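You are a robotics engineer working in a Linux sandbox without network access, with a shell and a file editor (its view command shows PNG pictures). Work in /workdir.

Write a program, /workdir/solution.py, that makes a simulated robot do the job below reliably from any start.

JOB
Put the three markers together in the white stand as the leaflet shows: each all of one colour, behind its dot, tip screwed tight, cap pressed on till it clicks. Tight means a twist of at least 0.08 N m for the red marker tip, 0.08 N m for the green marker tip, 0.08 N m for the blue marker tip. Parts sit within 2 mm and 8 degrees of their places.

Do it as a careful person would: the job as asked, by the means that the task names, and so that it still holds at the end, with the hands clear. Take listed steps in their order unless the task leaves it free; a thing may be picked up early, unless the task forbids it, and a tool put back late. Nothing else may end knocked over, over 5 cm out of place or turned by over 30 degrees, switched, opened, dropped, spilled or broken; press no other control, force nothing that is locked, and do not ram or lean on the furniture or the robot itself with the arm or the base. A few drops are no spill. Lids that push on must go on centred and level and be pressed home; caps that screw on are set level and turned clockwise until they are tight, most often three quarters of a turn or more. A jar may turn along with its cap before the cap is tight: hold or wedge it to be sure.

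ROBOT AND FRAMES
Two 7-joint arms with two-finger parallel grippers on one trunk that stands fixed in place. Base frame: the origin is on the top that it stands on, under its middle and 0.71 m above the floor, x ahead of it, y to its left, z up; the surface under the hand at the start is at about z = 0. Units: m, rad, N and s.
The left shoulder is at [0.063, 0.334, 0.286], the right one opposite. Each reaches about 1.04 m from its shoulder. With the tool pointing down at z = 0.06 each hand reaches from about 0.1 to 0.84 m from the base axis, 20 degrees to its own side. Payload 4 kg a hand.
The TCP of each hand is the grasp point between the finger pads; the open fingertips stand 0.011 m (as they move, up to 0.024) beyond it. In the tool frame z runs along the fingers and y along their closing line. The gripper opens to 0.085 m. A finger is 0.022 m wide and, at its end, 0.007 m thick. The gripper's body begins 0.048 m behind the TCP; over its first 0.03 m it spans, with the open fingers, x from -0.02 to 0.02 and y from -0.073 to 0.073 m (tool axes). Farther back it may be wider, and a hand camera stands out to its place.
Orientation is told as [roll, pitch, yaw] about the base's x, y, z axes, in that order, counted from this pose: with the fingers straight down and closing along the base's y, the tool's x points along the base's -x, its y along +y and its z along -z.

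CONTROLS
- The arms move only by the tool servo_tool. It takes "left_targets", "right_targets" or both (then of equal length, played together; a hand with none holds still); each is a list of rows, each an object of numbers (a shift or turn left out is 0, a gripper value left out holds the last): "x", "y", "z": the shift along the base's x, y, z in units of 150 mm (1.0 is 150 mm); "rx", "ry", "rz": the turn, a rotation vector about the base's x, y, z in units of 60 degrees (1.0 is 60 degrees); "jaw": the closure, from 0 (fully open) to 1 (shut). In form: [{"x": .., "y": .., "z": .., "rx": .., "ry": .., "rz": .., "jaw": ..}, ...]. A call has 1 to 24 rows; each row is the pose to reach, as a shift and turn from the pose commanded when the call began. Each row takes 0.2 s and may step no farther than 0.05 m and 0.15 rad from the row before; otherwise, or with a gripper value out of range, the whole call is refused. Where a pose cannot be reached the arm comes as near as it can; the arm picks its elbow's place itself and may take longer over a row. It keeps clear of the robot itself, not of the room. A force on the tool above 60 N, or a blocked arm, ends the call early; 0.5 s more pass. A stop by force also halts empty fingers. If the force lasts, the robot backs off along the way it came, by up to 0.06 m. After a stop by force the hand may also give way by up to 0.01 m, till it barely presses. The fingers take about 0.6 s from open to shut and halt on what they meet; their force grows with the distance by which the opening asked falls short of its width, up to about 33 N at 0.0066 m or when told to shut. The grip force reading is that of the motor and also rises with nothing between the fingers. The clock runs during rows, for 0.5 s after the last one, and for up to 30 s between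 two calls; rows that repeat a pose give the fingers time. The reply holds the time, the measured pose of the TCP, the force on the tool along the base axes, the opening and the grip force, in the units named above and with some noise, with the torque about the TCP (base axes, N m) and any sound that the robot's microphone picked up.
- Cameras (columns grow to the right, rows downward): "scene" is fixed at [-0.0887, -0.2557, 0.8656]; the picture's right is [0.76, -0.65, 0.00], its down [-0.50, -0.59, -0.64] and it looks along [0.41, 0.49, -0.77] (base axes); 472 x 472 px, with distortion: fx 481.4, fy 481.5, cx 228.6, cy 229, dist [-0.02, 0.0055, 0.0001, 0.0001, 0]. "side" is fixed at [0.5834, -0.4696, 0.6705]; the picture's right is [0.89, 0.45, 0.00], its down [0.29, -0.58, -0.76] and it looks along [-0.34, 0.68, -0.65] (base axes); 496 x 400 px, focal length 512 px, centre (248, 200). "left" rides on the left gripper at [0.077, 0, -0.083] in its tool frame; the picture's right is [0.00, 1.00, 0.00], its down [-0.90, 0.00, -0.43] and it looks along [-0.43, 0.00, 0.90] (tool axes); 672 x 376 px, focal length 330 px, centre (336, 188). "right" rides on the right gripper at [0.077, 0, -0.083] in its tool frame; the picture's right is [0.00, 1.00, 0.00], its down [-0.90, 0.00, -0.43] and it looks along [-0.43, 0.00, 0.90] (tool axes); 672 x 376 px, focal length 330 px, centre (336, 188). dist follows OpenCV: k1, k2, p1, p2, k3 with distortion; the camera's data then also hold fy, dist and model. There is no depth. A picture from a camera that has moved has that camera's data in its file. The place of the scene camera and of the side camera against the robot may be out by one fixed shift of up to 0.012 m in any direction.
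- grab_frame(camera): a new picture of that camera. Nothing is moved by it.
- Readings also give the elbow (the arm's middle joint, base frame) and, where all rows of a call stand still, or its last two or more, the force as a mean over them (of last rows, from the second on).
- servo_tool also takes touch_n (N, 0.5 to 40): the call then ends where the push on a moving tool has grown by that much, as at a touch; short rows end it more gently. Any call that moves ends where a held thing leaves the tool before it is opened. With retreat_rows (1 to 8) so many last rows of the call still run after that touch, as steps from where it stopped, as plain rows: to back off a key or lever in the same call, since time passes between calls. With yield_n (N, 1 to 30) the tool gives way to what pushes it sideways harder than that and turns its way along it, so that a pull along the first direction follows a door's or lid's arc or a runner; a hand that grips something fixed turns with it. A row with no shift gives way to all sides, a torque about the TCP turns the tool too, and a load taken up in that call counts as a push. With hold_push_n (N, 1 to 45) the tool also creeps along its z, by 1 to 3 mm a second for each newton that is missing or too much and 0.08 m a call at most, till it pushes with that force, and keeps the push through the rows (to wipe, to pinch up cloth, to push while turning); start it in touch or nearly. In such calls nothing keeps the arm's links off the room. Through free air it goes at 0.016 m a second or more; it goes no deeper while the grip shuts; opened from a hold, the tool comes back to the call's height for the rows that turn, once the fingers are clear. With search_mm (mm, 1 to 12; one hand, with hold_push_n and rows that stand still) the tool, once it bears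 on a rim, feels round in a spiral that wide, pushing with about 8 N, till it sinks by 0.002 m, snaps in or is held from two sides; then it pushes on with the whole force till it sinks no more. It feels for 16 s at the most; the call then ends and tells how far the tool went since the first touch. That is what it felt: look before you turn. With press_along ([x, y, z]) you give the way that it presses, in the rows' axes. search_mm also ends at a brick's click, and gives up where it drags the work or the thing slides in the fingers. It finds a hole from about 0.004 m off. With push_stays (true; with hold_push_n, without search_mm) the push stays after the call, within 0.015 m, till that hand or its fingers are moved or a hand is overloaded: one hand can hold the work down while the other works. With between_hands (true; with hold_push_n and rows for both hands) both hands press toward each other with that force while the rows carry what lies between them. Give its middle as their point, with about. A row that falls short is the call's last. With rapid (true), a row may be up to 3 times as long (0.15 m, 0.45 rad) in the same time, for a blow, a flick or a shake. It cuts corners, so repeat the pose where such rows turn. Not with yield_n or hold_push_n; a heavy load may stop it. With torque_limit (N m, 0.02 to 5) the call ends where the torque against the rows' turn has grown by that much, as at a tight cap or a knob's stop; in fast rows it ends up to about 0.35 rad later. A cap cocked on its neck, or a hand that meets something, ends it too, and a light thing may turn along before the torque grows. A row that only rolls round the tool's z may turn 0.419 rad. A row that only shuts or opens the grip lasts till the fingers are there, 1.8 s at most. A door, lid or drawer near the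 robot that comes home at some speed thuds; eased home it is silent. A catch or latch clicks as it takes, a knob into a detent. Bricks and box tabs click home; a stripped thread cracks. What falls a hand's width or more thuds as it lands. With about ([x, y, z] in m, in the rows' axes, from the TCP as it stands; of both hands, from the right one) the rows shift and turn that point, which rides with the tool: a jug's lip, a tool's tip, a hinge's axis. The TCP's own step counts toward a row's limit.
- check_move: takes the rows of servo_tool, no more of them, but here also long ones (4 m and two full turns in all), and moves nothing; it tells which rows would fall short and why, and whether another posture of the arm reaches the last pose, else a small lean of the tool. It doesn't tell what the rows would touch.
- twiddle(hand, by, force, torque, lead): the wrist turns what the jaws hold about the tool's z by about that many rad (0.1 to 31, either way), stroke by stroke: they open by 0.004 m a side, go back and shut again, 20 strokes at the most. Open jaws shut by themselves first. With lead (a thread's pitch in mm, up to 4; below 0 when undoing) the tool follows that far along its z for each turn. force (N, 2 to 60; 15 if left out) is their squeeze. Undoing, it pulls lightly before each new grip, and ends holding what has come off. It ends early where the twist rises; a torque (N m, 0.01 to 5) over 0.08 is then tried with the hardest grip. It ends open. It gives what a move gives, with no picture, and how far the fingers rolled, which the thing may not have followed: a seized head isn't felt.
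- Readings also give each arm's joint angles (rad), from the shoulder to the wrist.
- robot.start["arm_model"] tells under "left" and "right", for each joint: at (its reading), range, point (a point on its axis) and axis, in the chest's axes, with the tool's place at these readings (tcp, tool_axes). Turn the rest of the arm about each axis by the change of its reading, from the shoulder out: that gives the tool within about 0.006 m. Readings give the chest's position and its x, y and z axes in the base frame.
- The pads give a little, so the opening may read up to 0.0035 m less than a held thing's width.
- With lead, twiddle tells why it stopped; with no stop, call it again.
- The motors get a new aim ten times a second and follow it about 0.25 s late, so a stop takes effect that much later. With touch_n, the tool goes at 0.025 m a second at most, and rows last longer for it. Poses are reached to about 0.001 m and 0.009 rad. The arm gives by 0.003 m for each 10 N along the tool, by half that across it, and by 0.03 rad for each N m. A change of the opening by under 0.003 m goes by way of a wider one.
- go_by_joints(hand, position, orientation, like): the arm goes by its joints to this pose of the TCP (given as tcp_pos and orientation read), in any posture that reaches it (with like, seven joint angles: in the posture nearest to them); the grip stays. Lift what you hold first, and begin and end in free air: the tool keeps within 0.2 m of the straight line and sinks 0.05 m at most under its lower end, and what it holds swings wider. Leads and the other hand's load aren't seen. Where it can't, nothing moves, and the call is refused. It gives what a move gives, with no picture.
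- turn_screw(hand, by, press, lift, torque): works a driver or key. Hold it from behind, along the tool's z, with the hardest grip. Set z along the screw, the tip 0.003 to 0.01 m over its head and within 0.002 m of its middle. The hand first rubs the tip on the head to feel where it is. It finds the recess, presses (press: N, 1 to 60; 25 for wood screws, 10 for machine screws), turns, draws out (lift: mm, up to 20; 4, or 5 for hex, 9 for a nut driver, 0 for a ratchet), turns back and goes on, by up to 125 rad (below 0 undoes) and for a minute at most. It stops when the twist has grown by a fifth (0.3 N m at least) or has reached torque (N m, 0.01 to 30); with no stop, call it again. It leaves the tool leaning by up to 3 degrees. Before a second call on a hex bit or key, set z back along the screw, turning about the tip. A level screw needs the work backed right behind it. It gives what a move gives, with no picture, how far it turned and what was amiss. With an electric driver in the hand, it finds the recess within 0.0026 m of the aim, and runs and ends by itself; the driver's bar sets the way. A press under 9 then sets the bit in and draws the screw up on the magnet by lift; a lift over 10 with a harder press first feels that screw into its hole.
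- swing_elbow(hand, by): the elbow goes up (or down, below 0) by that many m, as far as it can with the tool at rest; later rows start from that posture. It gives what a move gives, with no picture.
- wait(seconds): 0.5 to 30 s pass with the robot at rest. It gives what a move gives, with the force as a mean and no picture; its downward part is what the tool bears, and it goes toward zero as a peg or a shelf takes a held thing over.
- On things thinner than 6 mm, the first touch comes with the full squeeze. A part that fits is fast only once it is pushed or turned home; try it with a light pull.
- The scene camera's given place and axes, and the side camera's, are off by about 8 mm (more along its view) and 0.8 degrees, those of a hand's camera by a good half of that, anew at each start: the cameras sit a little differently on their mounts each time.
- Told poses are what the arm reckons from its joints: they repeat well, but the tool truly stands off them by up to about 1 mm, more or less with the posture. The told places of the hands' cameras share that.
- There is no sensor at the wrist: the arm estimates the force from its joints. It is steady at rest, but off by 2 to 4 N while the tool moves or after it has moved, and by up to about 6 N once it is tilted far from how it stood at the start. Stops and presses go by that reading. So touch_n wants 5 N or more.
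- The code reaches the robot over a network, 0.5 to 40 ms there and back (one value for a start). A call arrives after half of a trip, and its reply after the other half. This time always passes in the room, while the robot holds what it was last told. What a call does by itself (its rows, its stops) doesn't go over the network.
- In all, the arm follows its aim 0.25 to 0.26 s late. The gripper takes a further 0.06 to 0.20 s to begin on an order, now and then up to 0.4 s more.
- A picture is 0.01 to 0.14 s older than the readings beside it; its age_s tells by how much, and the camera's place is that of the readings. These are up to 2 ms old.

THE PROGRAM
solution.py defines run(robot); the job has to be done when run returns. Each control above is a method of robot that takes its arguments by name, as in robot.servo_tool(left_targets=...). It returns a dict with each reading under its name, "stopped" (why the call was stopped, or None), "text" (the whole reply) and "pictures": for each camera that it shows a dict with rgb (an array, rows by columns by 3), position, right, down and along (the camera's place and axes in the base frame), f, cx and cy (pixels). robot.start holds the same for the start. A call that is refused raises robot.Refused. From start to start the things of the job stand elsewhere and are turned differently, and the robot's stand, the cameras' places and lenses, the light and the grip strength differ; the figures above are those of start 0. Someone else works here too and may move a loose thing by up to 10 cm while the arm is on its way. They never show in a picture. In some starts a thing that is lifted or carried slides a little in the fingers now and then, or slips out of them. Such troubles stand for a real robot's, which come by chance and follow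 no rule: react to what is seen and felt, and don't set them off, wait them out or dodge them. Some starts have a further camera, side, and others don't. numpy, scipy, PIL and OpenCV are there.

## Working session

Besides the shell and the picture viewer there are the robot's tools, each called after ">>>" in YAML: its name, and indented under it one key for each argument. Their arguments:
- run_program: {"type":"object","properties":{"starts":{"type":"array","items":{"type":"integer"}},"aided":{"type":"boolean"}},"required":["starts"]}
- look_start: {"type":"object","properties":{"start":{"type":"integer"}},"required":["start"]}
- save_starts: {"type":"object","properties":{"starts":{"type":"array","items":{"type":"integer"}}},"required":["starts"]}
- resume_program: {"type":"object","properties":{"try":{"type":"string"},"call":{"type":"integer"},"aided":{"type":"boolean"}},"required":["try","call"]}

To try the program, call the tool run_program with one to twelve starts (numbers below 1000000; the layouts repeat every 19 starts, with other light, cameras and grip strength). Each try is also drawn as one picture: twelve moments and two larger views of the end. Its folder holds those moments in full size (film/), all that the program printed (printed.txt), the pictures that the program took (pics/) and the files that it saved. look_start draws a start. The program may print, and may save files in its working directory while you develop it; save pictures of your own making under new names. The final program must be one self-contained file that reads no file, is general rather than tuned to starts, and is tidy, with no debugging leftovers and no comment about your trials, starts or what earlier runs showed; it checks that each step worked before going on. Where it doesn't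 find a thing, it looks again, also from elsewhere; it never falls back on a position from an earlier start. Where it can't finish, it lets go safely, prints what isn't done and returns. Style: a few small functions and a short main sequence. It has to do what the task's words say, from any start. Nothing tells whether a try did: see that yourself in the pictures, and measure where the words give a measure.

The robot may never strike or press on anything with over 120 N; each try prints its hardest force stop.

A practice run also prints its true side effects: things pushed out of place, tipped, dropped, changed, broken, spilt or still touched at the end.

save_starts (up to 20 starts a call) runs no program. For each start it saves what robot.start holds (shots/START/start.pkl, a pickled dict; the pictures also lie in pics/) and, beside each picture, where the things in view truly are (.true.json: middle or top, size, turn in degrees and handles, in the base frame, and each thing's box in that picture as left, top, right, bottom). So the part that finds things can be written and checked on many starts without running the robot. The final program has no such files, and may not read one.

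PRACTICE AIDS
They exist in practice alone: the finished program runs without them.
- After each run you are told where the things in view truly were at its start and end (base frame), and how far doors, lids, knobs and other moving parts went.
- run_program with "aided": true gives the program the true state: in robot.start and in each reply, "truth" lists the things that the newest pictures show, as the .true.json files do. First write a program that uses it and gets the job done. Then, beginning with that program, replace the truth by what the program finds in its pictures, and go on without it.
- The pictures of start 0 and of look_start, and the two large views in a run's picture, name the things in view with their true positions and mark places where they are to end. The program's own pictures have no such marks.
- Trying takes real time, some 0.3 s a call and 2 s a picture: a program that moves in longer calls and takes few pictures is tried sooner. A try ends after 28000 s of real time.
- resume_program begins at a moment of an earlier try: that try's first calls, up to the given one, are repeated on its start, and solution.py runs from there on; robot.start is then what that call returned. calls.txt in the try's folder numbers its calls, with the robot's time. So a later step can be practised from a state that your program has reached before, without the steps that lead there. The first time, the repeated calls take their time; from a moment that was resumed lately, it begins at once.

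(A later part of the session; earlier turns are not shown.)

```bash
cd /workdir; grep -v "^      \." runs/011_start17/log.txt | cut -c1-220 | awk '!seen[$0]++' | grep -v "False.*cartridge\|notice_changes\|find_again.*cartridge\|best_plan.*cartridge" | head -75 | tail -62; grep -n "out of reach" runs/011_start17/log.txt | head -4 | cut -c1-400
```

```text
    blue cap: none
  find_again (0.9s) blue cap: at [171.4 -21.8  35.2] tilt 1.9 yaw -5 | err [ 0.4  0.2 -1.8] true tilt 0 yaw -14
  best_plan (0.8s) red barrel try 0 cost 14.9 right final=False pick[ 0.193  -0.0835  0.0443] roll 190 lean 28 gz 0.028 put[ 0.5368 -0.2543  0.0275] roll 264 lean 60 goaltilt 0
  approach (0.1s) True red barrel: at [198.9 -63.8  28.6] tilt 89.7 yaw 168 | err [ 0.9 -1.8 -0.4] true tilt 90 yaw -102 lk 0.98
  see_load (0.0s) red barrel: at [ 543.  -240.8  134.6] tilt 7.4 yaw 149 | err [ 0.  -0.8  0.6] true tilt 7 yaw 148 lk 0.91/118 in tool [-12.4   1.3  31.3] axis [ 0.796 -0.027 -0.605]
  put (0.1s) red barrel released
  best_plan (0.1s) blue barrel try 0 cost 0.5 right final=True pick[0.454  0.0745 0.0809] roll 284 lean 2 gz 0.085 put[0.2555 0.0011 0.1095] roll 300 lean 0 goaltilt 0
  approach (0.1s) True blue barrel: at [454.7  73.5  45.7] tilt 0.0 yaw -31 | err [ 1.7 -1.5 -3.3] true tilt 0 yaw -33 lk 0.78
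  see_load (0.0s) blue barrel: at [255.8   0.9 166.9] tilt 0.3 yaw -3 | err [ 0.8 -1.1 -0.1] true tilt 0 yaw -2 lk 0.95/93 in tool [ 0.5 -0.5 81.8] axis [ 0.003  0.001 -1.   ]
  see_seat (0.0s) True stand: at [249.5  59.   29.4] tilt 0.0 yaw -0 | err [ 0.5 -1.   0.4] true tilt 0 yaw 0 lk 0.93/70
  put (0.1s) blue barrel released
  best_plan (0.1s) red barrel try 1 cost 1.0 right final=True pick[ 0.545 -0.24   0.085] roll 157 lean 0 gz 0.085 put[0.2563 0.117  0.1094] roll 293 lean 0 goaltilt 0
  approach (0.1s) True red barrel: at [ 544.9 -240.6   48.1] tilt 0.0 yaw 169 | err [-0.1 -0.6 -0.9] true tilt 0 yaw 167 lk 0.94
  see_load (0.0s) red barrel: at [257.9 116.4 163.4] tilt 0.0 yaw -1 | err [ 0.9 -0.6  0.4] true tilt 0 yaw -1 lk 0.94/83 in tool [-1.3 -0.7 84.2] axis [ 0.002  0.002 -1.   ]
  see_seat (0.0s) True stand: at [249.7  59.3  29. ] tilt 0.1 yaw -0 | err [ 0.7 -0.7  0. ] true tilt 0 yaw 0 lk 0.91/70
  best_plan (0.0s) green barrel try 0 cost 1.1 right final=True pick[ 0.3183 -0.1243  0.0832] roll 292 lean 1 gz 0.085 put[0.2562 0.0593 0.109 ] roll 237 lean 0 goaltilt 0
  approach (0.1s) True green barrel: at [ 319.8 -126.6   46.8] tilt 0.0 yaw 31 | err [ 0.8 -1.6 -2.2] true tilt 0 yaw 31 lk 0.70
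  see_load (0.0s) green barrel: at [256.5  59.5 161.5] tilt 0.6 yaw 0 | err [ 0.5 -1.5 -0.5] true tilt 0 yaw 0 lk 0.86/98 in tool [ 0.5  0.5 84. ] axis [-0.001 -0.008 -1.   ]
  see_seat (0.0s) True stand: at [249.7  59.2  29. ] tilt 0.1 yaw -0 | err [ 0.7 -0.8  0. ] true tilt 0 yaw 0 lk 0.92/69
  put (0.1s) green barrel released
  seen_at_seat (0.2s) True red barrel: at [256.2 117.2  70.7] tilt 0.7 yaw -1 | err [ 1.2 -0.8 -2.3] true tilt 0 yaw 0 lk 0.82/71 off [-0.9 -0.2 -1.7]
  seen_at_seat (0.2s) True green barrel: at [256.9  57.4  70.8] tilt 3.1 yaw -16 | err [ 1.9 -2.6 -2.2] true tilt 0 yaw 0 lk 0.73/61 off [ 0.7 -4.6 -1.5]
  seen_at_seat (0.2s) True blue barrel: at [257.    0.1  71.2] tilt 1.9 yaw -45 | err [ 2.  -1.9 -1.8] true tilt 0 yaw 1 lk 0.75/61 off [ 1.2 -2.8 -1.2]
  inspect (0.7s) done: 2
  seen_at_seat (0.2s) True red barrel: at [256. 117.  70.] tilt 0.9 yaw 27 | err [ 1. -1. -3.] true tilt 0 yaw 0 lk 0.87/62 off [-1.2 -0.6 -2.1]
  seen_at_seat (0.2s) True green barrel: at [257.2  57.7  70.1] tilt 2.6 yaw -16 | err [ 2.2 -2.3 -2.9] true tilt 0 yaw 0 lk 0.72/62 off [ 1.3 -3.7 -2. ]
  seen_at_seat (0.2s) True blue barrel: at [256.7  -0.6  70.6] tilt 2.4 yaw -44 | err [ 1.7 -2.6 -2.4] true tilt 0 yaw 1 lk 0.68/60 off [ 0.3 -3.9 -1.5]
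  inspect (0.7s) done: 3
  approach (0.0s) True red cartridge: at [328.4  90.7  48.1] tilt 0.0 yaw -5 | err [ 1.4 -1.3 -0.9] true tilt 0 yaw 0 lk 0.50
  see_load (0.0s) red cartridge: at [258.1 116.8 233.6] tilt 1.1 yaw 0 | err [ 2.1 -1.2 -2.4] true tilt 1 yaw 5 lk 0.71/59 in tool [-0.  -0.1 96.2] axis [-0.014 -0.008 -1.   ]
  see_seat (0.0s) True stand: at [250.3  59.1  28.7] tilt 0.1 yaw -0 | err [ 1.3 -0.9 -0.3] true tilt 0 yaw 0 lk 0.94/54 ; red barrel: at [256.5 117.   70.2] tilt 0.9 yaw 27 | err [ 1.5 -1.  -2.8] true tilt 0 yaw 0 lk 0.
  put (0.1s) red cartridge released
  approach (0.1s) True green cartridge: at [396.1  90.1  48.5] tilt 0.0 yaw -29 | err [ 1.1 -1.9 -0.5] true tilt 0 yaw 0 lk 0.51
  see_load (0.0s) green cartridge: at [257.4  59.1 232.3] tilt 0.9 yaw -15 | err [ 2.4 -0.9 -2.7] true tilt 0 yaw 15 lk 0.77/57 in tool [-0.4 -0.2 97.5] axis [-0.013 -0.005 -1.   ]
  see_seat (0.1s) True stand: at [249.4  59.   29.1] tilt 0.2 yaw -0 | err [ 0.4 -1.   0.1] true tilt 0 yaw 0 lk 0.95/54 ; green barrel: at [256.9  57.5  70.8] tilt 2.7 yaw -16 | err [ 1.9 -2.5 -2.2] true tilt 0 yaw 0 lk
  put (0.3s) green cartridge released
  approach (0.1s) True blue cartridge: at [326.   26.7  53.8] tilt 0.0 yaw 4 | err [-1.  -1.3  4.8] true tilt 0 yaw 0 lk 0.38
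  see_load (0.0s) blue cartridge: at [256.1   1.  232.4] tilt 0.7 yaw 30 | err [ 0.1 -2.   2.4] true tilt 0 yaw 26 lk 0.80/56 in tool [-0.1 -0.8 97.5] axis [ 0.007  0.    -1.   ]
  see_seat (0.1s) True stand: at [249.5  59.   29.3] tilt 0.2 yaw -0 | err [ 0.5 -1.   0.3] true tilt 0 yaw 0 lk 0.97/52 ; blue barrel: at [256.1  -0.6  71.6] tilt 2.5 yaw -44 | err [ 1.1 -2.6 -1.4] true tilt 0 yaw 1 lk 
  put (0.2s) blue cartridge released
  seen_at_seat (0.0s) True red cartridge: at [256.3 117.2  88.2] tilt 0.1 yaw -0 | err [ 1.3 -1.8  0.2] true tilt 0 yaw 12 lk 0.00/0 off [ 0.  -0.2 -0.1]
  seen_at_seat (0.0s) True green cartridge: at [256.1  59.6  88.4] tilt 0.1 yaw -15 | err [ 1.1 -1.4  0.4] true tilt 0 yaw 10 lk 0.00/0 off [ 0.1 -0.   0. ]
  seen_at_seat (0.0s) True blue cartridge: at [255.7   1.3  88.4] tilt 0.0 yaw 30 | err [ 0.7 -0.7  0.4] true tilt 0 yaw 26 lk 0.00/0 off [ 0.  0. -0.]
  inspect (0.2s) done: 6
  best_plan (0.2s) blue tip try 0 cost 1.9 right final=True pick[0.1757 0.1555 0.0412] roll 226 lean 1 gz 0.029 put[0.2557 0.0013 0.1409] roll 240 lean 0 goaltilt 0
  approach (0.1s) True blue tip: at [175.9 154.6  37. ] tilt 0.0 yaw 4 | err [ 0.9 -1.4 -1. ] true tilt 0 yaw 0 lk 0.78
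  see_load (0.0s) blue tip: at [256.7  -0.1 226.2] tilt 1.9 yaw 0 | err [ 0.7 -2.1 -1.8] true tilt 0 yaw -4 lk 0.83/83 in tool [-0.9  0.  28.9] axis [-0.029  0.001 -1.   ]
  see_seat (0.1s) True stand: at [249.5  58.9  29.4] tilt 0.2 yaw -0 | err [ 0.5 -1.1  0.4] true tilt 0 yaw 0 lk 0.96/43 ; blue barrel: at [256.4  -1.4  71.6] tilt 2.4 yaw -44 | err [ 1.4 -3.4 -1.4] true tilt 0 yaw 0 lk 
  put (0.1s) blue tip released
  tighten (0.1s) ok
  best_plan (0.1s) green tip try 0 cost 2.5 right final=True pick[0.1755 0.0277 0.042 ] roll 220 lean 2 gz 0.029 put[0.2562 0.0596 0.1409] roll 236 lean 0 goaltilt 0
  approach (0.1s) True green tip: at [175.7  27.3  37.7] tilt 0.0 yaw 8 | err [ 0.7 -0.7 -0.3] true tilt 0 yaw 0 lk 0.74
  see_load (0.0s) green tip: at [254.9  59.1 226.4] tilt 1.1 yaw 15 | err [ 0.9 -0.9 -0.6] true tilt 0 yaw 8 lk 0.89/81 in tool [-0.1 -0.1 29.1] axis [-0.019  0.002 -1.   ]
  see_seat (0.1s) True stand: at [250.   59.3  29.3] tilt 0.3 yaw -0 | err [ 1.  -0.7  0.3] true tilt 0 yaw 0 lk 0.95/61 ; green barrel: at [257.2  57.5  71. ] tilt 2.9 yaw -16 | err [ 2.2 -2.5 -2. ] true tilt 0 yaw 0 lk
  put (0.1s) green tip released
  tighten (0.2s) ok
  best_plan (0.1s) red tip try 0 cost 4.8 right final=True pick[ 0.3266 -0.0363  0.0395] roll 154 lean 1 gz 0.029 put[0.2569 0.1177 0.1409] roll 233 lean 0 goaltilt 0
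  approach (0.1s) True red tip: at [326.8 -37.2  35.5] tilt 0.0 yaw -5 | err [-0.2 -1.2 -2.5] true tilt 0 yaw 0 lk 0.77
  see_load (0.0s) red tip: at [258.2 116.7 230.4] tilt 1.2 yaw 89 | err [ 1.2 -2.3 -0.6] true tilt 1 yaw 95 lk 0.91/84 in tool [-0.9  0.2 26.6] axis [-0.02   0.007 -1.   ]
  see_seat (0.0s) True stand: at [250.3  59.2  29.3] tilt 0.3 yaw -0 | err [ 1.3 -0.8  0.3] true tilt 0 yaw 0 lk 0.94/54 ; red barrel: at [256.5 117.1  70.7] tilt 0.7 yaw 27 | err [ 0.5 -1.9 -2.3] true tilt 0 yaw 0 lk 0.
  put (0.1s) red tip released
  seen_at_seat (0.0s) True red tip: at [256.7 116.9 132.9] tilt 2.4 yaw 90 | err [ 1.7 -1.1 -3.1] true tilt 0 yaw -85 lk 0.81/78 off [-0.9 -0.5 -3.3]
838:      . mv r 1433.6 [0.3421, -0.0247, 0.3301] [0, 0, -40] F [-0.3, -0.7, -0.9] w 0.0853 j 3.1 -0.7 1.6 1.5 0.7 1.6 1.0 ez 0.62  ['right hand out of reach, approached as far as the arm can: row 2 (row 2: joint 1 at its end (1 is at the shoulder); short by 0.034 m and 0.07 rad)']
839:  !! inspect the right hand did not get there: out of reach
842:      . mv r 1436.0 [0.3417, -0.0227, 0.3309] [1, 0, -40] F [0.5, -0.4, -1.3] w 0.0853 j 3.1 -0.6 1.6 1.5 0.6 1.6 1.0 ez 0.63  ['right hand out of reach, approached as far as the arm can: row 1 (row 1: joint 1 at its end (1 is at the shoulder); short by 0.019 m and 0.122 rad)']
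843:  !! find_again the right hand did not get there: out of reach
```

```bash
cd /workdir; grep -n "" runs/011_start0/log.txt | awk -F: '$1>0' | grep -n "red tip try 0" | head -1; awk '/best_plan.*red tip try 0/{f=1} f{print} /best_plan.*green tip try 0/{exit}' runs/011_start0/log.txt | cut -c1-330; awk '/best_plan.*blue cap try 0/{f=1} f{print} /best_plan.*green cap try 0/{exit}' runs/011_start0/log.txt | cut -c1-300
```

```text
635:635:  best_plan (0.2s) red tip try 0 cost 2.6 left final=True pick[ 0.366  -0.016   0.0436] roll 81 lean 1 gz 0.029 put[0.3041 0.1177 0.1401] roll 87 lean 0 goaltilt 0
  best_plan (0.2s) red tip try 0 cost 2.6 left final=True pick[ 0.366  -0.016   0.0436] roll 81 lean 1 gz 0.029 put[0.3041 0.1177 0.1401] roll 87 lean 0 goaltilt 0
      . mv l 938.0 [0.3663, -0.0162, 0.2701] [-1, 0, 32] F [-0.1, 1.6, -0.2] w 0.0352 j 1.2 0.4 0.5 1.5 -0.2 1.3 1.9 ez 0.67  
      . mv l 939.5 [0.3661, -0.015, 0.1235] [-1, 0, 32] F [-0.1, -0.3, 0.5] w 0.0352 j 1.2 0.6 0.5 1.8 -0.4 0.9 2.1 ez 0.63  
      . view 182
  approach (0.1s) True red tip: at [366.2 -16.   39.1] tilt 0.0 yaw 2 | err [ 0.2  0.  -0.9] true tilt 0 yaw 165 lk 0.82
      . mv l 941.3 [0.3662, -0.0169, 0.0846] [1, 0, 32] F [0.7, 0.0, 0.3] w 0.0352 j 1.1 0.7 0.5 1.8 -0.4 0.8 2.1 ez 0.62  
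      . mv l 942.0 [0.3652, -0.0158, 0.086] [0, 0, 32] F [1.0, 0.4, 0.3] w 0.0352 j 1.1 0.7 0.5 1.8 -0.4 0.8 2.1 ez 0.62  
      . mv l 942.8 [0.3667, -0.016, 0.085] [0, 0, 32] F [0.5, 0.2, 0.3] w 0.0352 j 1.1 0.7 0.5 1.8 -0.4 0.8 2.1 ez 0.62  
      . mv l 945.5 [0.367, -0.016, 0.0432] [0, 0, 32] F [-1.3, 1.3, -0.3] w 0.0352 j 1.1 0.7 0.4 1.8 -0.5 0.7 2.1 ez 0.6 {'touch_n': 8} 
      . mv l 946.5 [0.367, -0.016, 0.0433] [0, 0, 32] F [-1.2, 1.4, -0.3] w 0.0253 j 1.1 0.7 0.4 1.8 -0.5 0.7 2.1 ez 0.6  
      . mv l 947.6 [0.3668, -0.0156, 0.0738] [0, 0, 32] F [-0.3, 0.3, -0.6] w 0.0253 j 1.1 0.7 0.4 1.8 -0.4 0.8 2.1 ez 0.61  
      . mv l 949.7 [0.3669, -0.0165, 0.23] [0, 0, 32] F [-0.3, -0.5, 0.8] w 0.0253 j 1.2 0.5 0.6 1.6 -0.3 1.2 2.0 ez 0.66  
      . mv l 951.8 [0.3049, 0.1176, 0.2315] [0, 0, 45] F [-0.8, 1.2, 0.3] w 0.0253 j 1.3 0.1 0.6 2.0 -0.1 1.0 1.8 ez 0.7  
      . view 183
  see_load (0.0s) red tip: at [304.3 116.8 227.7] tilt 0.6 yaw 15 | err [ 0.3 -0.2 -0.3] true tilt 0 yaw 179 lk 0.97/76 in tool [ 1.3 -0.  28. ] axis [-0.013 -0.007 -1.   ]
  see_seat (0.1s) True stand: at [298.3  59.7  28.6] tilt 0.3 yaw -0 | err [-0.7 -0.3 -0.4] true tilt 0 yaw 0 lk 0.92/48 ; red barrel: at [304.8 118.   70.9] tilt 0.1 yaw -2 | err [-0.2 -0.  -2.1] true tilt 0 yaw -1 lk 0.74/22
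      . mv l 953.9 [0.305, 0.1195, 0.1664] [0, -1, 45] F [-0.3, 0.5, -0.6] w 0.0253 j 1.2 0.3 0.6 2.1 -0.2 0.8 1.9 ez 0.69  
      . mv l 956.0 [0.305, 0.1186, 0.1444] [0, -1, 45] F [-0.3, 0.3, 0.8] w 0.0253 j 1.2 0.3 0.6 2.2 -0.2 0.7 1.9 ez 0.69 {'touch_n': 8} ['stopped in row 7 (left hand): TOUCH']
      . mv l 957.1 [0.305, 0.1185, 0.1443] [0, -1, 45] F [-0.8, 0.6, 0.2] w 0.0355 j 1.2 0.3 0.6 2.2 -0.2 0.7 1.9 ez 0.69  
  put (0.1s) red tip released
      . mv l 958.6 [0.3043, 0.1193, 0.1451] [0, 0, 45] F [-0.9, 0.6, -0.3] w 0.0355 j 1.2 0.3 0.6 2.2 -0.3 0.8 1.9 ez 0.69  
      . mv l 959.4 [0.3044, 0.1177, 0.1451] [0, 0, 45] F [-0.9, 0.5, -0.4] w 0.0355 j 1.2 0.3 0.6 2.2 -0.2 0.7 1.9 ez 0.69  
      . twiddle l 1024.2 [0.3047, 0.1181, 0.1418] [0, 0, -105] F [-1.4, -0.8, 0.6] w 0.0385 j -0.2 1.0 -1.7 2.1 1.1 1.4 3.1 ez 0.51 {'by': 25, 'force': 15, 'lead': 2, 'torque': 0.16} ['fingers rolled: 15.184', 'strokes: 6']
      . twiddle l 1045.7 [0.305, 0.1187, 0.1409] [0, 0, 40] F [-0.7, -0.8, -0.9] w 0.0385 j -0.1 0.5 -1.1 2.1 0.6 0.9 1.0 ez 0.65 {'by': 25, 'force': 15, 'lead': 2, 'torque': 0.16} ['fingers rolled: 0.367', 'strokes: 2', 'stopped: the twist at the wrist rose to the torque asked for']
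  tighten (0.2s) ok
      . mv l 1046.6 [0.3048, 0.1185, 0.1912] [-1, 0, 40] F [-0.6, 0.3, 0.0] w 0.0385 j -0.2 0.4 -1.2 2.0 0.5 1.0 1.2 ez 0.67  
      . check left ['every row is in reach']
  best_plan (0.1s) green tip try 0 cost 2.5 left final=True pick[0.225  0.0277 0.0416] roll 96 lean 1 gz 0.029 put[0.3045 0.0599 0.1402] roll 109 lean 0 goaltilt 0
  best_plan (0.2s) blue cap try 0 cost 0.9 right final=True pick[ 0.2247 -0.0362  0.0499] roll 283 lean 1 gz 0.036 put[0.3053 0.0014 0.1636] roll 261 lean 0 goaltilt 0
      . mv r 1276.3 [0.2244, -0.0368, 0.2703] [0, 0, -15] F [1.1, 1.9, 1.7] w 0.0352 j 0.9 0.1 -0.2 1.9 0.0 1.2 1.8 ez 0.7  
      . mv r 1277.7 [0.2242, -0.0359, 0.1298] [0, 0, -15] F [-0.8, 1.8, 2.0] w 0.0352 j 0.9 0.3 -0.2 2.1 0.1 0.7 1.7 ez 0.68  
      . view 190
  approach (0.1s) True blue cap: at [225.1 -36.5  35.1] tilt 0.0 yaw 2 | err [ 0.1 -0.5  0.1] true tilt 0 yaw 0 lk 0.47
      . mv r 1279.5 [0.2257, -0.0364, 0.0918] [0, 0, -13] F [0.8, 1.9, 1.4] w 0.0352 j 0.9 0.4 -0.2 2.2 0.1 0.6 1.7 ez 0.67  
      . mv r 1282.2 [0.2253, -0.0364, 0.05] [0, 0, -13] F [0.3, 2.3, 2.2] w 0.0352 j 1.0 0.5 -0.1 2.2 0.2 0.4 1.7 ez 0.65 {'touch_n': 8} 
      . mv r 1283.3 [0.2253, -0.0364, 0.05] [0, 0, -13] F [-0.1, 2.3, 2.4] w 0.0253 j 1.0 0.5 -0.1 2.2 0.2 0.4 1.7 ez 0.65  
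      . mv r 1284.5 [0.2254, -0.0361, 0.0806] [0, 0, -13] F [-0.1, 1.2, 1.5] w 0.0253 j 0.9 0.5 -0.2 2.2 0.2 0.5 1.7 ez 0.66  
      . mv r 1286.0 [0.2251, -0.0362, 0.2674] [0, 0, -13] F [-0.1, 2.2, 0.1] w 0.0253 j 0.8 0.1 -0.3 1.9 0.0 1.2 1.8 ez 0.7  
      . mv r 1287.4 [0.306, 0.0011, 0.2674] [0, 0, -45] F [-0.3, 1.5, 1.1] w 0.0253 j 0.8 0.3 -0.1 1.6 0.0 1.2 1.4 ez 0.69  
      . view 191
  see_load (0.0s) blue cap: at [305.1   1.8 256.2] tilt 1.6 yaw -30 | err [ 0.1 -0.2  1.2] true tilt 1 yaw -30 lk 0.97/28 in tool [ 0.3  0.2 32. ] axis [ 0.029 -0.002 -1.   ]
  see_seat (0.1s) True stand: at [299.4  59.4  28.4] tilt 0.4 yaw 0 | err [ 0.4 -0.6 -0.6] true tilt 0 yaw 0 lk 0.96/55 ; blue barrel: at [305.3   1.6  71.4] tilt 0.3 yaw -2 | err [ 0.3 -0.4 -1.6] true tilt 0 yaw 1 lk 0.17/6
      . mv r 1289.5 [0.3063, 0.0007, 0.199] [0, 1, -45] F [-0.3, 2.1, 1.1] w 0.0253 j 0.8 0.4 -0.1 1.8 0.0 1.0 1.4 ez 0.68  
      . mv r 1292.5 [0.3062, 0.0013, 0.1609] [0, 1, -45] F [-0.6, 0.9, 2.8] w 0.0253 j 0.8 0.4 -0.1 1.8 0.0 0.9 1.4 ez 0.67 {'touch_n': 12} ['heard: snap', 'stopped in row 12 (right hand): TOUCH']
      . mv r 1293.4 [0.3068, 0.0013, 0.1603] [0, 2, -45] F [0.7, 1.0, 1.2] w 0.0355 j 0.8 0.4 -0.1 1.8 0.0 0.9 1.4 ez 0.67  
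  put (0.1s) blue cap released
      . mv r 1294.3 [0.3069, 0.0007, 0.2111] [0, 2, -45] F [0.4, 0.9, 0.0] w 0.0352 j 0.8 0.3 -0.1 1.8 0.0 1.0 1.4 ez 0.68  
      . check right ['every row is in reach']
  best_plan (0.1s) green cap try 0 cost 1.4 right final=True pick[0.3772 0.1559 0.0494] roll 191 lean 1 gz 0.036 put[0.3056 0.0597 0.1635] roll 242 lean 0 goaltilt 0
```

```bash
cd /workdir; sed -n '735,846p' runs/011_start17/log.txt | cut -c1-250 | grep -v "see_load\|see_seat\|view\|check"; grep twiddle runs/011_start{0,9}/log.txt | cut -c1-330
```

```text
      . mv l 1261.3 [0.1699, -0.0213, 0.0498] [0, 0, 53] F [1.4, -1.1, 0.0] w 0.0356 j 0.8 0.7 -0.6 2.1 0.7 0.6 0.3 ez 0.62 {'touch_n': 8} 
      . mv l 1262.4 [0.1702, -0.0211, 0.0497] [0, 0, 53] F [1.3, -0.1, -0.8] w 0.0259 j 0.8 0.7 -0.6 2.1 0.7 0.6 0.3 ez 0.62  
      . mv l 1264.0 [0.1696, -0.0214, 0.08] [0, 0, 53] F [2.4, 0.7, -0.6] w 0.0259 j 0.8 0.6 -0.7 2.1 0.6 0.7 0.3 ez 0.63  
      . mv l 1265.6 [0.1698, -0.0213, 0.2697] [0, 0, 53] F [0.3, -0.1, -2.5] w 0.0257 j 0.5 0.3 -1.0 1.8 0.3 1.2 0.7 ez 0.69  
      . mv l 1266.7 [0.257, 0.0008, 0.2693] [0, 0, 60] F [0.2, 0.0, -0.6] w 0.0257 j 0.3 0.3 -0.9 1.7 0.3 1.2 0.8 ez 0.68  
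      . mv l 1268.7 [0.255, 0.0018, 0.2] [0, 0, 60] F [0.5, 1.4, -0.6] w 0.0257 j 0.4 0.4 -0.9 1.9 0.4 1.0 0.7 ez 0.67  
      . mv l 1269.4 [0.2564, 0.0019, 0.2017] [0, 1, 59] F [2.3, 1.3, 0.1] w 0.0257 j 0.4 0.4 -0.9 1.9 0.4 1.0 0.7 ez 0.67  
      . mv l 1272.7 [0.2563, 0.0016, 0.1615] [0, 1, 60] F [0.5, 3.1, 1.4] w 0.0257 j 0.4 0.5 -0.8 1.9 0.4 0.9 0.6 ez 0.66 {'touch_n': 12} ['heard: snap', 'stopped in row 13 (left hand): TOUCH']
      . mv l 1274.0 [0.2563, 0.0012, 0.1615] [0, 1, 60] F [0.8, 2.0, -0.6] w 0.0356 j 0.4 0.5 -0.8 1.9 0.4 0.9 0.6 ez 0.66  
  put (0.1s) blue cap released
      . mv l 1275.0 [0.2566, 0.0016, 0.2116] [0, 1, 60] F [2.3, 1.6, -1.7] w 0.0356 j 0.4 0.4 -0.9 1.8 0.4 1.1 0.7 ez 0.67  
      . mv l 1275.9 [0.2569, 0.0019, 0.2698] [0, 1, 60] F [1.6, -0.1, -1.3] w 0.0356 j 0.3 0.3 -0.9 1.7 0.3 1.2 0.8 ez 0.68  
      . mv l 1277.2 [0.2537, 0.0603, 0.2697] [0, 0, 35] F [0.4, -1.0, -1.6] w 0.0853 j 0.0 0.2 -1.1 1.9 0.2 1.2 1.3 ez 0.7  
      . mv l 1283.3 [0.2548, 0.0601, 0.2702] [0, 0, -145] F [-0.1, 0.3, 1.1] w 0.0853 j 0.5 0.1 -0.5 1.9 0.1 1.2 -1.6 ez 0.7  
  seen_at_seat (0.0s) True red cap: at [254.8 118.  148.9] tilt 0.8 yaw -1 | err [-1.2 -0.  -0.1] true tilt 0 yaw 88 lk 0.94/34 off [-0.4 -0.2  0.3]
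  seen_at_seat (0.0s) False green cap: at [254.6  60.2 148.6] tilt 0.2 yaw -30 LOST | err [-0.4  0.2 -0.4] true tilt 0 yaw -38 lk 0.91/30 off [0. 0. 0.]
  seen_at_seat (0.0s) False green tip: at [254.7  59.9 133.6] tilt 2.5 yaw 16 LOST | err [-0.3 -0.1 -2.4] true tilt 0 yaw -174 lk 0.17/58 off [-0.7  0.3 -2.3]
  seen_at_seat (0.0s) False green cartridge: at [254.7  60.2  87.6] tilt 0.3 yaw -15 LOST | err [-1.3  0.2 -0.4] true tilt 0 yaw 9 lk 0.00/0 off [ 0.4  0.2 -0. ]
  seen_at_seat (0.1s) False green barrel: at [255.3  58.   70.2] tilt 2.7 yaw -16 LOST | err [ 0.3 -2.  -2.8] true tilt 0 yaw -1 lk 0.27/65 off [ 1.4 -4.2 -2. ]
  seen_at_seat (0.0s) True blue cap: at [255.    1.8 148.7] tilt 0.3 yaw -1 | err [-1.  -0.2 -0.3] true tilt 0 yaw -14 lk 0.88/35 off [-0.1  0.2  0.1]
  notice_changes (0.0s) ['green barrel', 'green cartridge', 'green tip', 'green cap']
  inspect (0.4s) done: 8
      . mv l 1286.0 [0.255, 0.0577, 0.2699] [0, 0, -115] F [1.3, 1.9, 0.1] w 0.0853 j 0.5 0.1 -0.5 1.9 0.1 1.2 -2.2 ez 0.7  
      . mv l 1290.5 [0.2553, 0.0583, 0.2702] [0, 0, 125] F [0.3, 1.7, -0.3] w 0.0853 j 0.3 0.2 -0.8 1.9 0.1 1.2 -0.1 ez 0.7  
      . mv l 1295.2 [0.2553, 0.0579, 0.2703] [0, 0, 5] F [2.4, 1.7, 0.4] w 0.0853 j -0.0 0.3 -1.2 1.8 0.3 1.2 1.8 ez 0.69  
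  notice_changes (0.0s) ['green barrel', 'green cartridge', 'green tip', 'green cap']
      . mv l 1302.2 [0.2551, 0.0602, 0.2702] [0, 0, 36] F [0.7, 0.8, -0.7] w 0.0853 j 0.0 0.2 -1.1 1.9 0.2 1.2 1.3 ez 0.7  
      . mv l 1308.3 [0.2545, 0.0601, 0.2694] [0, 0, -144] F [1.0, 0.2, -0.4] w 0.0853 j 0.5 0.1 -0.5 1.9 0.1 1.2 -1.6 ez 0.7  
  seen_at_seat (0.1s) False green barrel: at [255.3  58.   70.2] tilt 2.7 yaw -16 LOST | err [ 0.3 -2.  -2.8] true tilt 0 yaw -1 lk 0.28/64 off [ 1.4 -4.3 -1.9]
      . mv l 1310.4 [0.2545, 0.06, 0.3304] [0, 0, -145] F [0.9, 1.0, -1.3] w 0.0853 j 0.5 0.1 -0.5 1.7 0.0 1.4 -1.6 ez 0.7  
      . mv l 1315.1 [0.3803, 0.2503, 0.3297] [0, 0, 53] F [1.0, -1.1, -1.4] w 0.0853 j -0.0 0.1 -0.3 1.7 0.0 1.4 2.0 ez 0.71  
      . mv l 1317.8 [0.1996, 0.25, 0.3302] [0, 0, 37] F [0.9, 1.8, -0.2] w 0.0853 j -0.0 -0.4 -0.3 2.1 -0.1 1.5 2.2 ez 0.67  
      . mv l 1321.1 [0.2004, 0.0609, 0.3307] [0, 0, 4] F [3.5, 0.0, -2.9] w 0.0853 j 0.2 0.0 -0.9 1.8 0.0 1.4 2.0 ez 0.71  
      . mv l 1324.4 [0.3795, 0.0595, 0.3298] [0, 0, 27] F [1.4, 2.2, 0.4] w 0.0853 j 0.2 0.3 -0.7 1.5 0.2 1.4 1.8 ez 0.69  
      . mv l 1328.9 [0.3298, 0.5342, 0.3299] [0, 0, 116] F [1.6, -0.3, -1.8] w 0.0853 j -0.6 0.1 0.0 1.7 0.0 1.4 1.8 ez 0.7  
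      . mv r 1332.9 [0.3801, -0.2505, 0.3299] [0, 0, -53] F [-0.1, 0.5, 0.0] w 0.0853 j 0.7 0.0 0.5 1.7 -0.0 1.4 2.0 ez 0.71  
      . mv r 1336.2 [0.1997, -0.2492, 0.3299] [0, 0, -37] F [-0.3, -0.7, -0.2] w 0.0853 j 0.9 -0.4 0.2 2.1 0.1 1.4 1.8 ez 0.67  
      . mv r 1338.9 [0.1999, -0.0592, 0.3304] [0, 0, -5] F [0.0, 0.8, -0.4] w 0.0853 j 1.1 -0.0 -0.0 1.8 0.0 1.4 2.0 ez 0.71  
      . mv r 1342.2 [0.3792, -0.0609, 0.3296] [0, 0, -27] F [-0.1, -0.4, -0.2] w 0.0853 j 0.9 0.3 0.2 1.5 -0.1 1.4 2.0 ez 0.69  
  notice_changes (0.0s) ['green barrel', 'green cartridge', 'green tip', 'green cap']
  find_again (14.0s) green barrel: at [255.3  59.5  82.5] tilt 0.7 yaw -1 | err [ 0.3 -0.5  9.5] true tilt 0 yaw -1
      . mv r 1354.2 [0.2563, 0.0591, 0.3299] [0, 0, -27] F [0.1, -0.7, -0.6] w 0.0853 j 1.2 0.3 0.1 1.4 -0.0 1.4 1.6 ez 0.69  
      . mv r 1355.9 [0.254, 0.0615, 0.2704] [0, 0, -26] F [-0.9, -0.1, -0.6] w 0.0853 j 1.2 0.3 0.1 1.6 -0.0 1.2 1.6 ez 0.68  
      . mv r 1362.0 [0.2539, 0.0604, 0.2702] [0, 0, 153] F [-1.4, -0.7, -0.5] w 0.0853 j 1.6 0.4 0.8 1.6 -0.3 1.3 -1.3 ez 0.67  
  seen_at_seat (0.0s) True red cap: at [256.7 117.1 149. ] tilt 0.4 yaw -1 | err [ 0.7 -0.9 -0. ] true tilt 0 yaw 88 lk 0.90/32 off [-0.2 -0.1  0.2]
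  seen_at_seat (0.2s) False green barrel: at [256.3  59.   72.5] tilt 0.0 yaw -1 LOST | err [ 1.3 -1.  -0.5] true tilt 0 yaw -1 lk 0.28/66 off [ 0. -0.  0.]
  seen_at_seat (0.0s) True blue cap: at [256.4   0.7 149. ] tilt 0.2 yaw -2 | err [ 0.4 -1.3  0. ] true tilt 0 yaw -14 lk 0.91/34 off [0.1 0.1 0.2]
  notice_changes (0.0s) ['green barrel', 'green cartridge', 'green tip', 'green cap']
  inspect (0.4s) done: 8
      . mv r 1364.7 [0.2564, 0.0582, 0.2707] [0, 0, 124] F [-0.6, -0.4, 0.1] w 0.0853 j 1.7 0.4 0.9 1.6 -0.3 1.3 -1.8 ez 0.67  
      . mv r 1369.2 [0.2556, 0.0586, 0.2709] [0, 0, -117] F [-0.2, 0.2, -0.5] w 0.0853 j 1.4 0.3 0.4 1.6 -0.1 1.2 0.1 ez 0.68  
      . mv r 1373.8 [0.2568, 0.0586, 0.2704] [0, 0, 4] F [-0.4, 0.0, 0.1] w 0.0853 j 1.1 0.3 -0.0 1.6 0.0 1.2 2.1 ez 0.68  
  notice_changes (0.0s) ['green barrel', 'green cartridge', 'green tip', 'green cap']
      . mv r 1381.5 [0.256, 0.0592, 0.27] [0, 0, -27] F [-0.7, -0.8, -0.2] w 0.0853 j 1.2 0.3 0.1 1.6 -0.0 1.2 1.6 ez 0.68  
      . mv r 1387.7 [0.257, 0.0592, 0.2708] [0, 0, 154] F [-0.6, -0.6, -0.4] w 0.0853 j 1.6 0.4 0.8 1.6 -0.3 1.3 -1.3 ez 0.67  
  seen_at_seat (0.1s) False green barrel: at [256.3  59.   72.5] tilt 0.0 yaw -1 LOST | err [ 1.3 -1.  -0.5] true tilt 0 yaw -1 lk 0.28/62 off [-0.2  0.1 -0.1]
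      . mv r 1390.0 [0.2567, 0.0591, 0.3292] [0, 0, 153] F [-0.3, -0.8, -0.7] w 0.0853 j 1.6 0.3 0.8 1.4 -0.2 1.4 -1.3 ez 0.68  
      . mv r 1393.4 [0.3285, -0.5353, 0.3295] [0, 0, 67] F [-0.4, -0.9, -1.2] w 0.0853 j 1.3 -0.5 1.4 1.7 0.5 1.5 -1.9 ez 0.65  
      . mv l 1396.3 [0.3802, 0.2515, 0.3304] [0, 0, 72] F [0.9, 0.4, -0.9] w 0.0853 j -0.1 0.1 -0.4 1.7 0.0 1.4 1.6 ez 0.71  
      . mv l 1398.9 [0.199, 0.2501, 0.3294] [0, 0, 55] F [2.7, 1.1, -0.3] w 0.0853 j -0.1 -0.4 -0.4 2.1 -0.1 1.5 2.0 ez 0.67  
      . mv l 1402.2 [0.2003, 0.061, 0.33] [0, 0, 24] F [0.1, 0.1, -2.5] w 0.0853 j 0.1 0.0 -1.0 1.8 0.0 1.4 1.6 ez 0.71  
      . mv l 1405.3 [0.3793, 0.0581, 0.3304] [0, 0, 46] F [1.3, 0.0, -1.1] w 0.0853 j 0.1 0.4 -0.8 1.4 0.3 1.4 1.4 ez 0.68  
      . mv l 1410.1 [0.3309, 0.5349, 0.3302] [0, 0, 138] F [2.2, 1.6, -1.2] w 0.0853 j -0.8 0.1 -0.1 1.7 0.0 1.4 1.4 ez 0.7  
      . mv r 1413.4 [0.3543, -0.3924, 0.3306] [0, -1, 178] F [-0.6, -0.8, -0.3] w 0.0853 j 1.8 -0.8 1.0 1.8 0.7 1.8 -0.9 ez 0.57  
      . mv r 1416.7 [0.3802, -0.2496, 0.3301] [0, 0, -72] F [0.2, -1.1, 0.4] w 0.0853 j 2.4 -0.8 1.1 1.7 0.7 1.8 0.7 ez 0.57  
      . mv r 1419.3 [0.2004, -0.2503, 0.3304] [0, 0, -55] F [0.4, -0.3, 0.5] w 0.0853 j 2.2 -0.8 0.6 2.1 0.4 1.7 0.5 ez 0.59  
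      . mv r 1421.8 [0.1991, -0.0595, 0.3299] [0, 0, -24] F [-1.0, -1.0, 0.5] w 0.0853 j 2.9 -0.6 1.2 1.8 0.5 1.5 0.9 ez 0.65  
      . mv r 1424.3 [0.3807, -0.06, 0.3296] [0, 0, -46] F [-0.2, -0.1, -1.1] w 0.0853 j 3.0 -0.7 1.6 1.5 0.7 1.6 1.0 ez 0.62  
  notice_changes (0.0s) ['green barrel', 'green cartridge', 'green tip', 'green cap']
  find_again (13.3s) green barrel: at [254.7  59.6  82.5] tilt 0.4 yaw -0 | err [-0.3 -0.4  9.5] true tilt 0 yaw -1
      . mv r 1433.6 [0.3421, -0.0247, 0.3301] [0, 0, -40] F [-0.3, -0.7, -0.9] w 0.0853 j 3.1 -0.7 1.6 1.5 0.7 1.6 1.0 ez 0.62  ['right hand out of reach, approached as far as the arm can: row 2 (row 2: joint 1 at its end (1 is at the shoulder); shor
  !! inspect the right hand did not get there: out of reach
      . mv r 1435.3 [0.3423, -0.0248, 0.33] [0, 0, -40] F [-0.7, -0.4, -1.0] w 0.0853 j 3.1 -0.7 1.6 1.5 0.6 1.6 1.0 ez 0.62  
  recover (0.0s) ok
      . mv r 1436.0 [0.3417, -0.0227, 0.3309] [1, 0, -40] F [0.5, -0.4, -1.3] w 0.0853 j 3.1 -0.6 1.6 1.5 0.6 1.6 1.0 ez 0.63  ['right hand out of reach, approached as far as the arm can: row 1 (row 1: joint 1 at its end (1 is at the shoulder); short
  !! find_again the right hand did not get there: out of reach
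      . mv r 1437.7 [0.3416, -0.0226, 0.331] [1, 0, -40] F [0.6, -0.2, -1.0] w 0.0853 j 3.1 -0.6 1.6 1.5 0.6 1.6 1.0 ez 0.63  
  recover (0.0s) ok
      . mv r 1438.5 [0.3403, -0.0214, 0.3308] [1, 1, -38] F [0.0, 0.5, 0.7] w 0.0853 j 3.1 -0.7 1.6 1.5 0.7 1.6 1.0 ez 0.62  ['right hand out of reach, approached as far as the arm can: row 1 (row 1: joint 1 at its end (1 is at the shoulder); short b
runs/011_start0/log.txt:      . twiddle l 1024.2 [0.3047, 0.1181, 0.1418] [0, 0, -105] F [-1.4, -0.8, 0.6] w 0.0385 j -0.2 1.0 -1.7 2.1 1.1 1.4 3.1 ez 0.51 {'by': 25, 'force': 15, 'lead': 2, 'torque': 0.16} ['fingers rolled: 15.184', 'strokes: 6']
runs/011_start0/log.txt:      . twiddle l 1045.7 [0.305, 0.1187, 0.1409] [0, 0, 40] F [-0.7, -0.8, -0.9] w 0.0385 j -0.1 0.5 -1.1 2.1 0.6 0.9 1.0 ez 0.65 {'by': 25, 'force': 15, 'lead': 2, 'torque': 0.16} ['fingers rolled: 0.367', 'strokes: 2', 'stopped: the twist at the wrist rose to the torque asked for']
runs/011_start0/log.txt:      . twiddle l 1130.1 [0.305, 0.0599, 0.1416] [1, 0, -100] F [-1.1, -0.2, 0.5] w 0.0393 j -0.0 0.9 -1.4 2.0 1.0 1.2 3.1 ez 0.56 {'by': 25, 'force': 15, 'lead': 2, 'torque': 0.16} ['fingers rolled: 15.359', 'strokes: 6']
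runs/011_start0/log.txt:      . twiddle l 1151.6 [0.3048, 0.0601, 0.1415] [0, -1, 55] F [0.1, 0.4, -0.2] w 0.04 j 0.3 0.5 -0.7 2.0 0.5 0.8 0.9 ez 0.66 {'by': 25, 'force': 15, 'lead': 2, 'torque': 0.16} ['fingers rolled: 0.209', 'strokes: 2', 'stopped: the twist at the wrist rose to the torque asked for']
runs/011_start0/log.txt:      . twiddle r 1252.5 [0.3045, 0.0015, 0.1402] [0, -1, -179] F [-0.3, 1.4, 0.0] w 0.0387 j 1.2 0.5 0.4 1.9 -0.2 0.8 -0.7 ez 0.66 {'by': 25, 'force': 15, 'lead': 2, 'torque': 0.16} ['fingers rolled: 15.795', 'strokes: 7', 'stopped: the twist at the wrist rose to the torque asked for']
runs/011_start0/log.txt:      . twiddle r 1264.2 [0.3049, 0.0016, 0.1401] [0, -1, 170] F [-0.8, 0.9, 1.0] w 0.0387 j 1.2 0.5 0.4 1.9 -0.3 0.8 -0.8 ez 0.66 {'by': 25, 'force': 15, 'lead': 2, 'torque': 0.16} ['fingers rolled: 0.035', 'strokes: 2', 'stopped: the twist at the wrist rose to the torque asked for']
runs/011_start9/log.txt:      . twiddle l 992.0 [0.2927, -0.038, 0.1418] [1, -1, 10] F [0.1, 0.1, -0.9] w 0.0387 j 0.5 0.6 -0.8 1.8 0.5 1.0 1.4 ez 0.63 {'by': 25, 'force': 15, 'lead': 2, 'torque': 0.16} ['fingers rolled: 15.464', 'strokes: 7', 'stopped: the twist at the wrist rose to the torque asked for']
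runs/011_start9/log.txt:      . twiddle l 1003.2 [0.2924, -0.0382, 0.1419] [0, -1, 3] F [0.1, 0.3, -0.7] w 0.039 j 0.5 0.6 -0.8 1.8 0.6 1.0 1.5 ez 0.63 {'by': 25, 'force': 15, 'lead': 2, 'torque': 0.16} ['fingers rolled: 0.035', 'strokes: 2', 'stopped: the twist at the wrist rose to the torque asked for']
runs/011_start9/log.txt:      . twiddle l 1099.6 [0.2947, -0.0959, 0.1407] [1, 0, -16] F [0.2, 0.3, -0.7] w 0.0397 j 0.6 0.8 -0.8 1.6 0.6 1.1 1.8 ez 0.59 {'by': 25, 'force': 15, 'lead': 2, 'torque': 0.16} ['fingers rolled: 15.691', 'strokes: 7', 'stopped: the twist at the wrist rose to the torque asked for']
runs/011_start9/log.txt:      . twiddle l 1111.2 [0.2951, -0.096, 0.1405] [1, 0, -24] F [-0.1, -0.1, -1.6] w 0.039 j 0.6 0.8 -0.9 1.6 0.6 1.1 2.0 ez 0.59 {'by': 25, 'force': 15, 'lead': 2, 'torque': 0.16} ['fingers rolled: 0.035', 'strokes: 2', 'stopped: the twist at the wrist rose to the torque asked for']
runs/011_start9/log.txt:      . twiddle l 1139.7 [0.2934, -0.0366, 0.1458] [0, 0, 106] F [0.1, 0.4, -1.1] w 0.039 j 0.7 0.5 -0.4 1.8 0.3 0.9 0.0 ez 0.65 {'by': 25, 'force': 15, 'lead': 2, 'torque': 0.16} ['fingers rolled: 0.157', 'strokes: 2', 'stopped: the twist at the wrist rose to the torque asked for']
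```

```bash
cd /workdir; cp -r src src_v1; for s in 0 9 17; do ls runs/011_start$s/pics/*.png | wc -l; done; du -sh runs; grep -n "cartridge" runs/011_start9/log.txt | head -3 | cut -c1-200; sed -n '/survey/,+13p' runs/011_start17/log.txt | head -14 | cut -c1-150; grep -n "view 2[0-9]\b\|view 3[0-9]\b" runs/011_start17/log.txt | head -3; grep -m1 -B3 survey runs/011_start0/log.txt | cut -c1-150
```

```text
243
287
202
655M	runs
69:    red cartridge: at [380.4  10.9  49.7] tilt 0.4 yaw -55 | err [ 1.4 -0.1  0.7] true tilt 0 yaw 0
70:    green cartridge: at [448.6  11.2  50.1] tilt 0.9 yaw -44 | err [ 1.6 -0.8  1.1] true tilt 0 yaw 0
71:    blue cartridge: at [380.7 -53.2  49.4] tilt 0.2 yaw 63 | err [ 0.7 -0.2  0.4] true tilt 0 yaw 0
  survey (61.0s) 
    stand: at [249.1  59.1  29.5] tilt 0.0 yaw -0 | err [ 0.1 -0.9  0.5] true tilt 0 yaw 0
    red barrel: at [197.9 -62.3  28.6] tilt 88.0 yaw 168 | err [-0.1 -0.3 -0.4] true tilt 90 yaw -102
    green barrel: at [ 317.9 -124.4   46.9] tilt 0.6 yaw 31 | err [-1.1  0.6 -2.1] true tilt 0 yaw 31
    blue barrel: at [454.6  75.6  44.6] tilt 1.9 yaw -31 | err [ 1.6  0.6 -4.4] true tilt 0 yaw -33
    red cartridge: at [327.   91.8  48.3] tilt 1.3 yaw -5 | err [ 0.  -0.2 -0.7] true tilt 0 yaw 0
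    green cartridge: at [395.4  91.8  48.5] tilt 2.4 yaw -26 | err [ 0.4 -0.2 -0.5] true tilt 0 yaw 0
    blue cartridge: at [327.6  27.8  48. ] tilt 2.1 yaw 55 | err [ 0.6 -0.2 -1. ] true tilt 0 yaw 0
    red tip: at [326.6 -36.3  35.3] tilt 0.8 yaw -7 | err [-0.4 -0.3 -2.7] true tilt 0 yaw 0
    green tip: at [175.5  27.8  37.8] tilt 1.6 yaw 7 | err [ 0.5 -0.2 -0.2] true tilt 0 yaw 0
    blue tip: at [175.6 155.5  37. ] tilt 1.5 yaw 2 | err [ 0.6 -0.5 -1. ] true tilt 0 yaw 0
    red cap: at [181.7 107.2  36.2] tilt 1.0 yaw 4 | err [-0.3  0.2 -0.8] true tilt 0 yaw 88
    green cap: at [327.6 156.4  32.7] tilt 1.7 yaw 6 | err [ 0.6  0.4 -2.3] true tilt 0 yaw 0
    blue cap: none
48:      . view 20
50:      . view 21
52:      . view 22
      . view 26
      . mv r 96.0 [0.3108, 0.0564, 0.1494] [0, 0, 157] F [1.5, 1.0, 1.7] w 0.0853 j 1.3 0.5 0.4 1.7 -0.3 0.9 -1.1 ez 0.65  
      . view 27
  survey (21.0s) 
```

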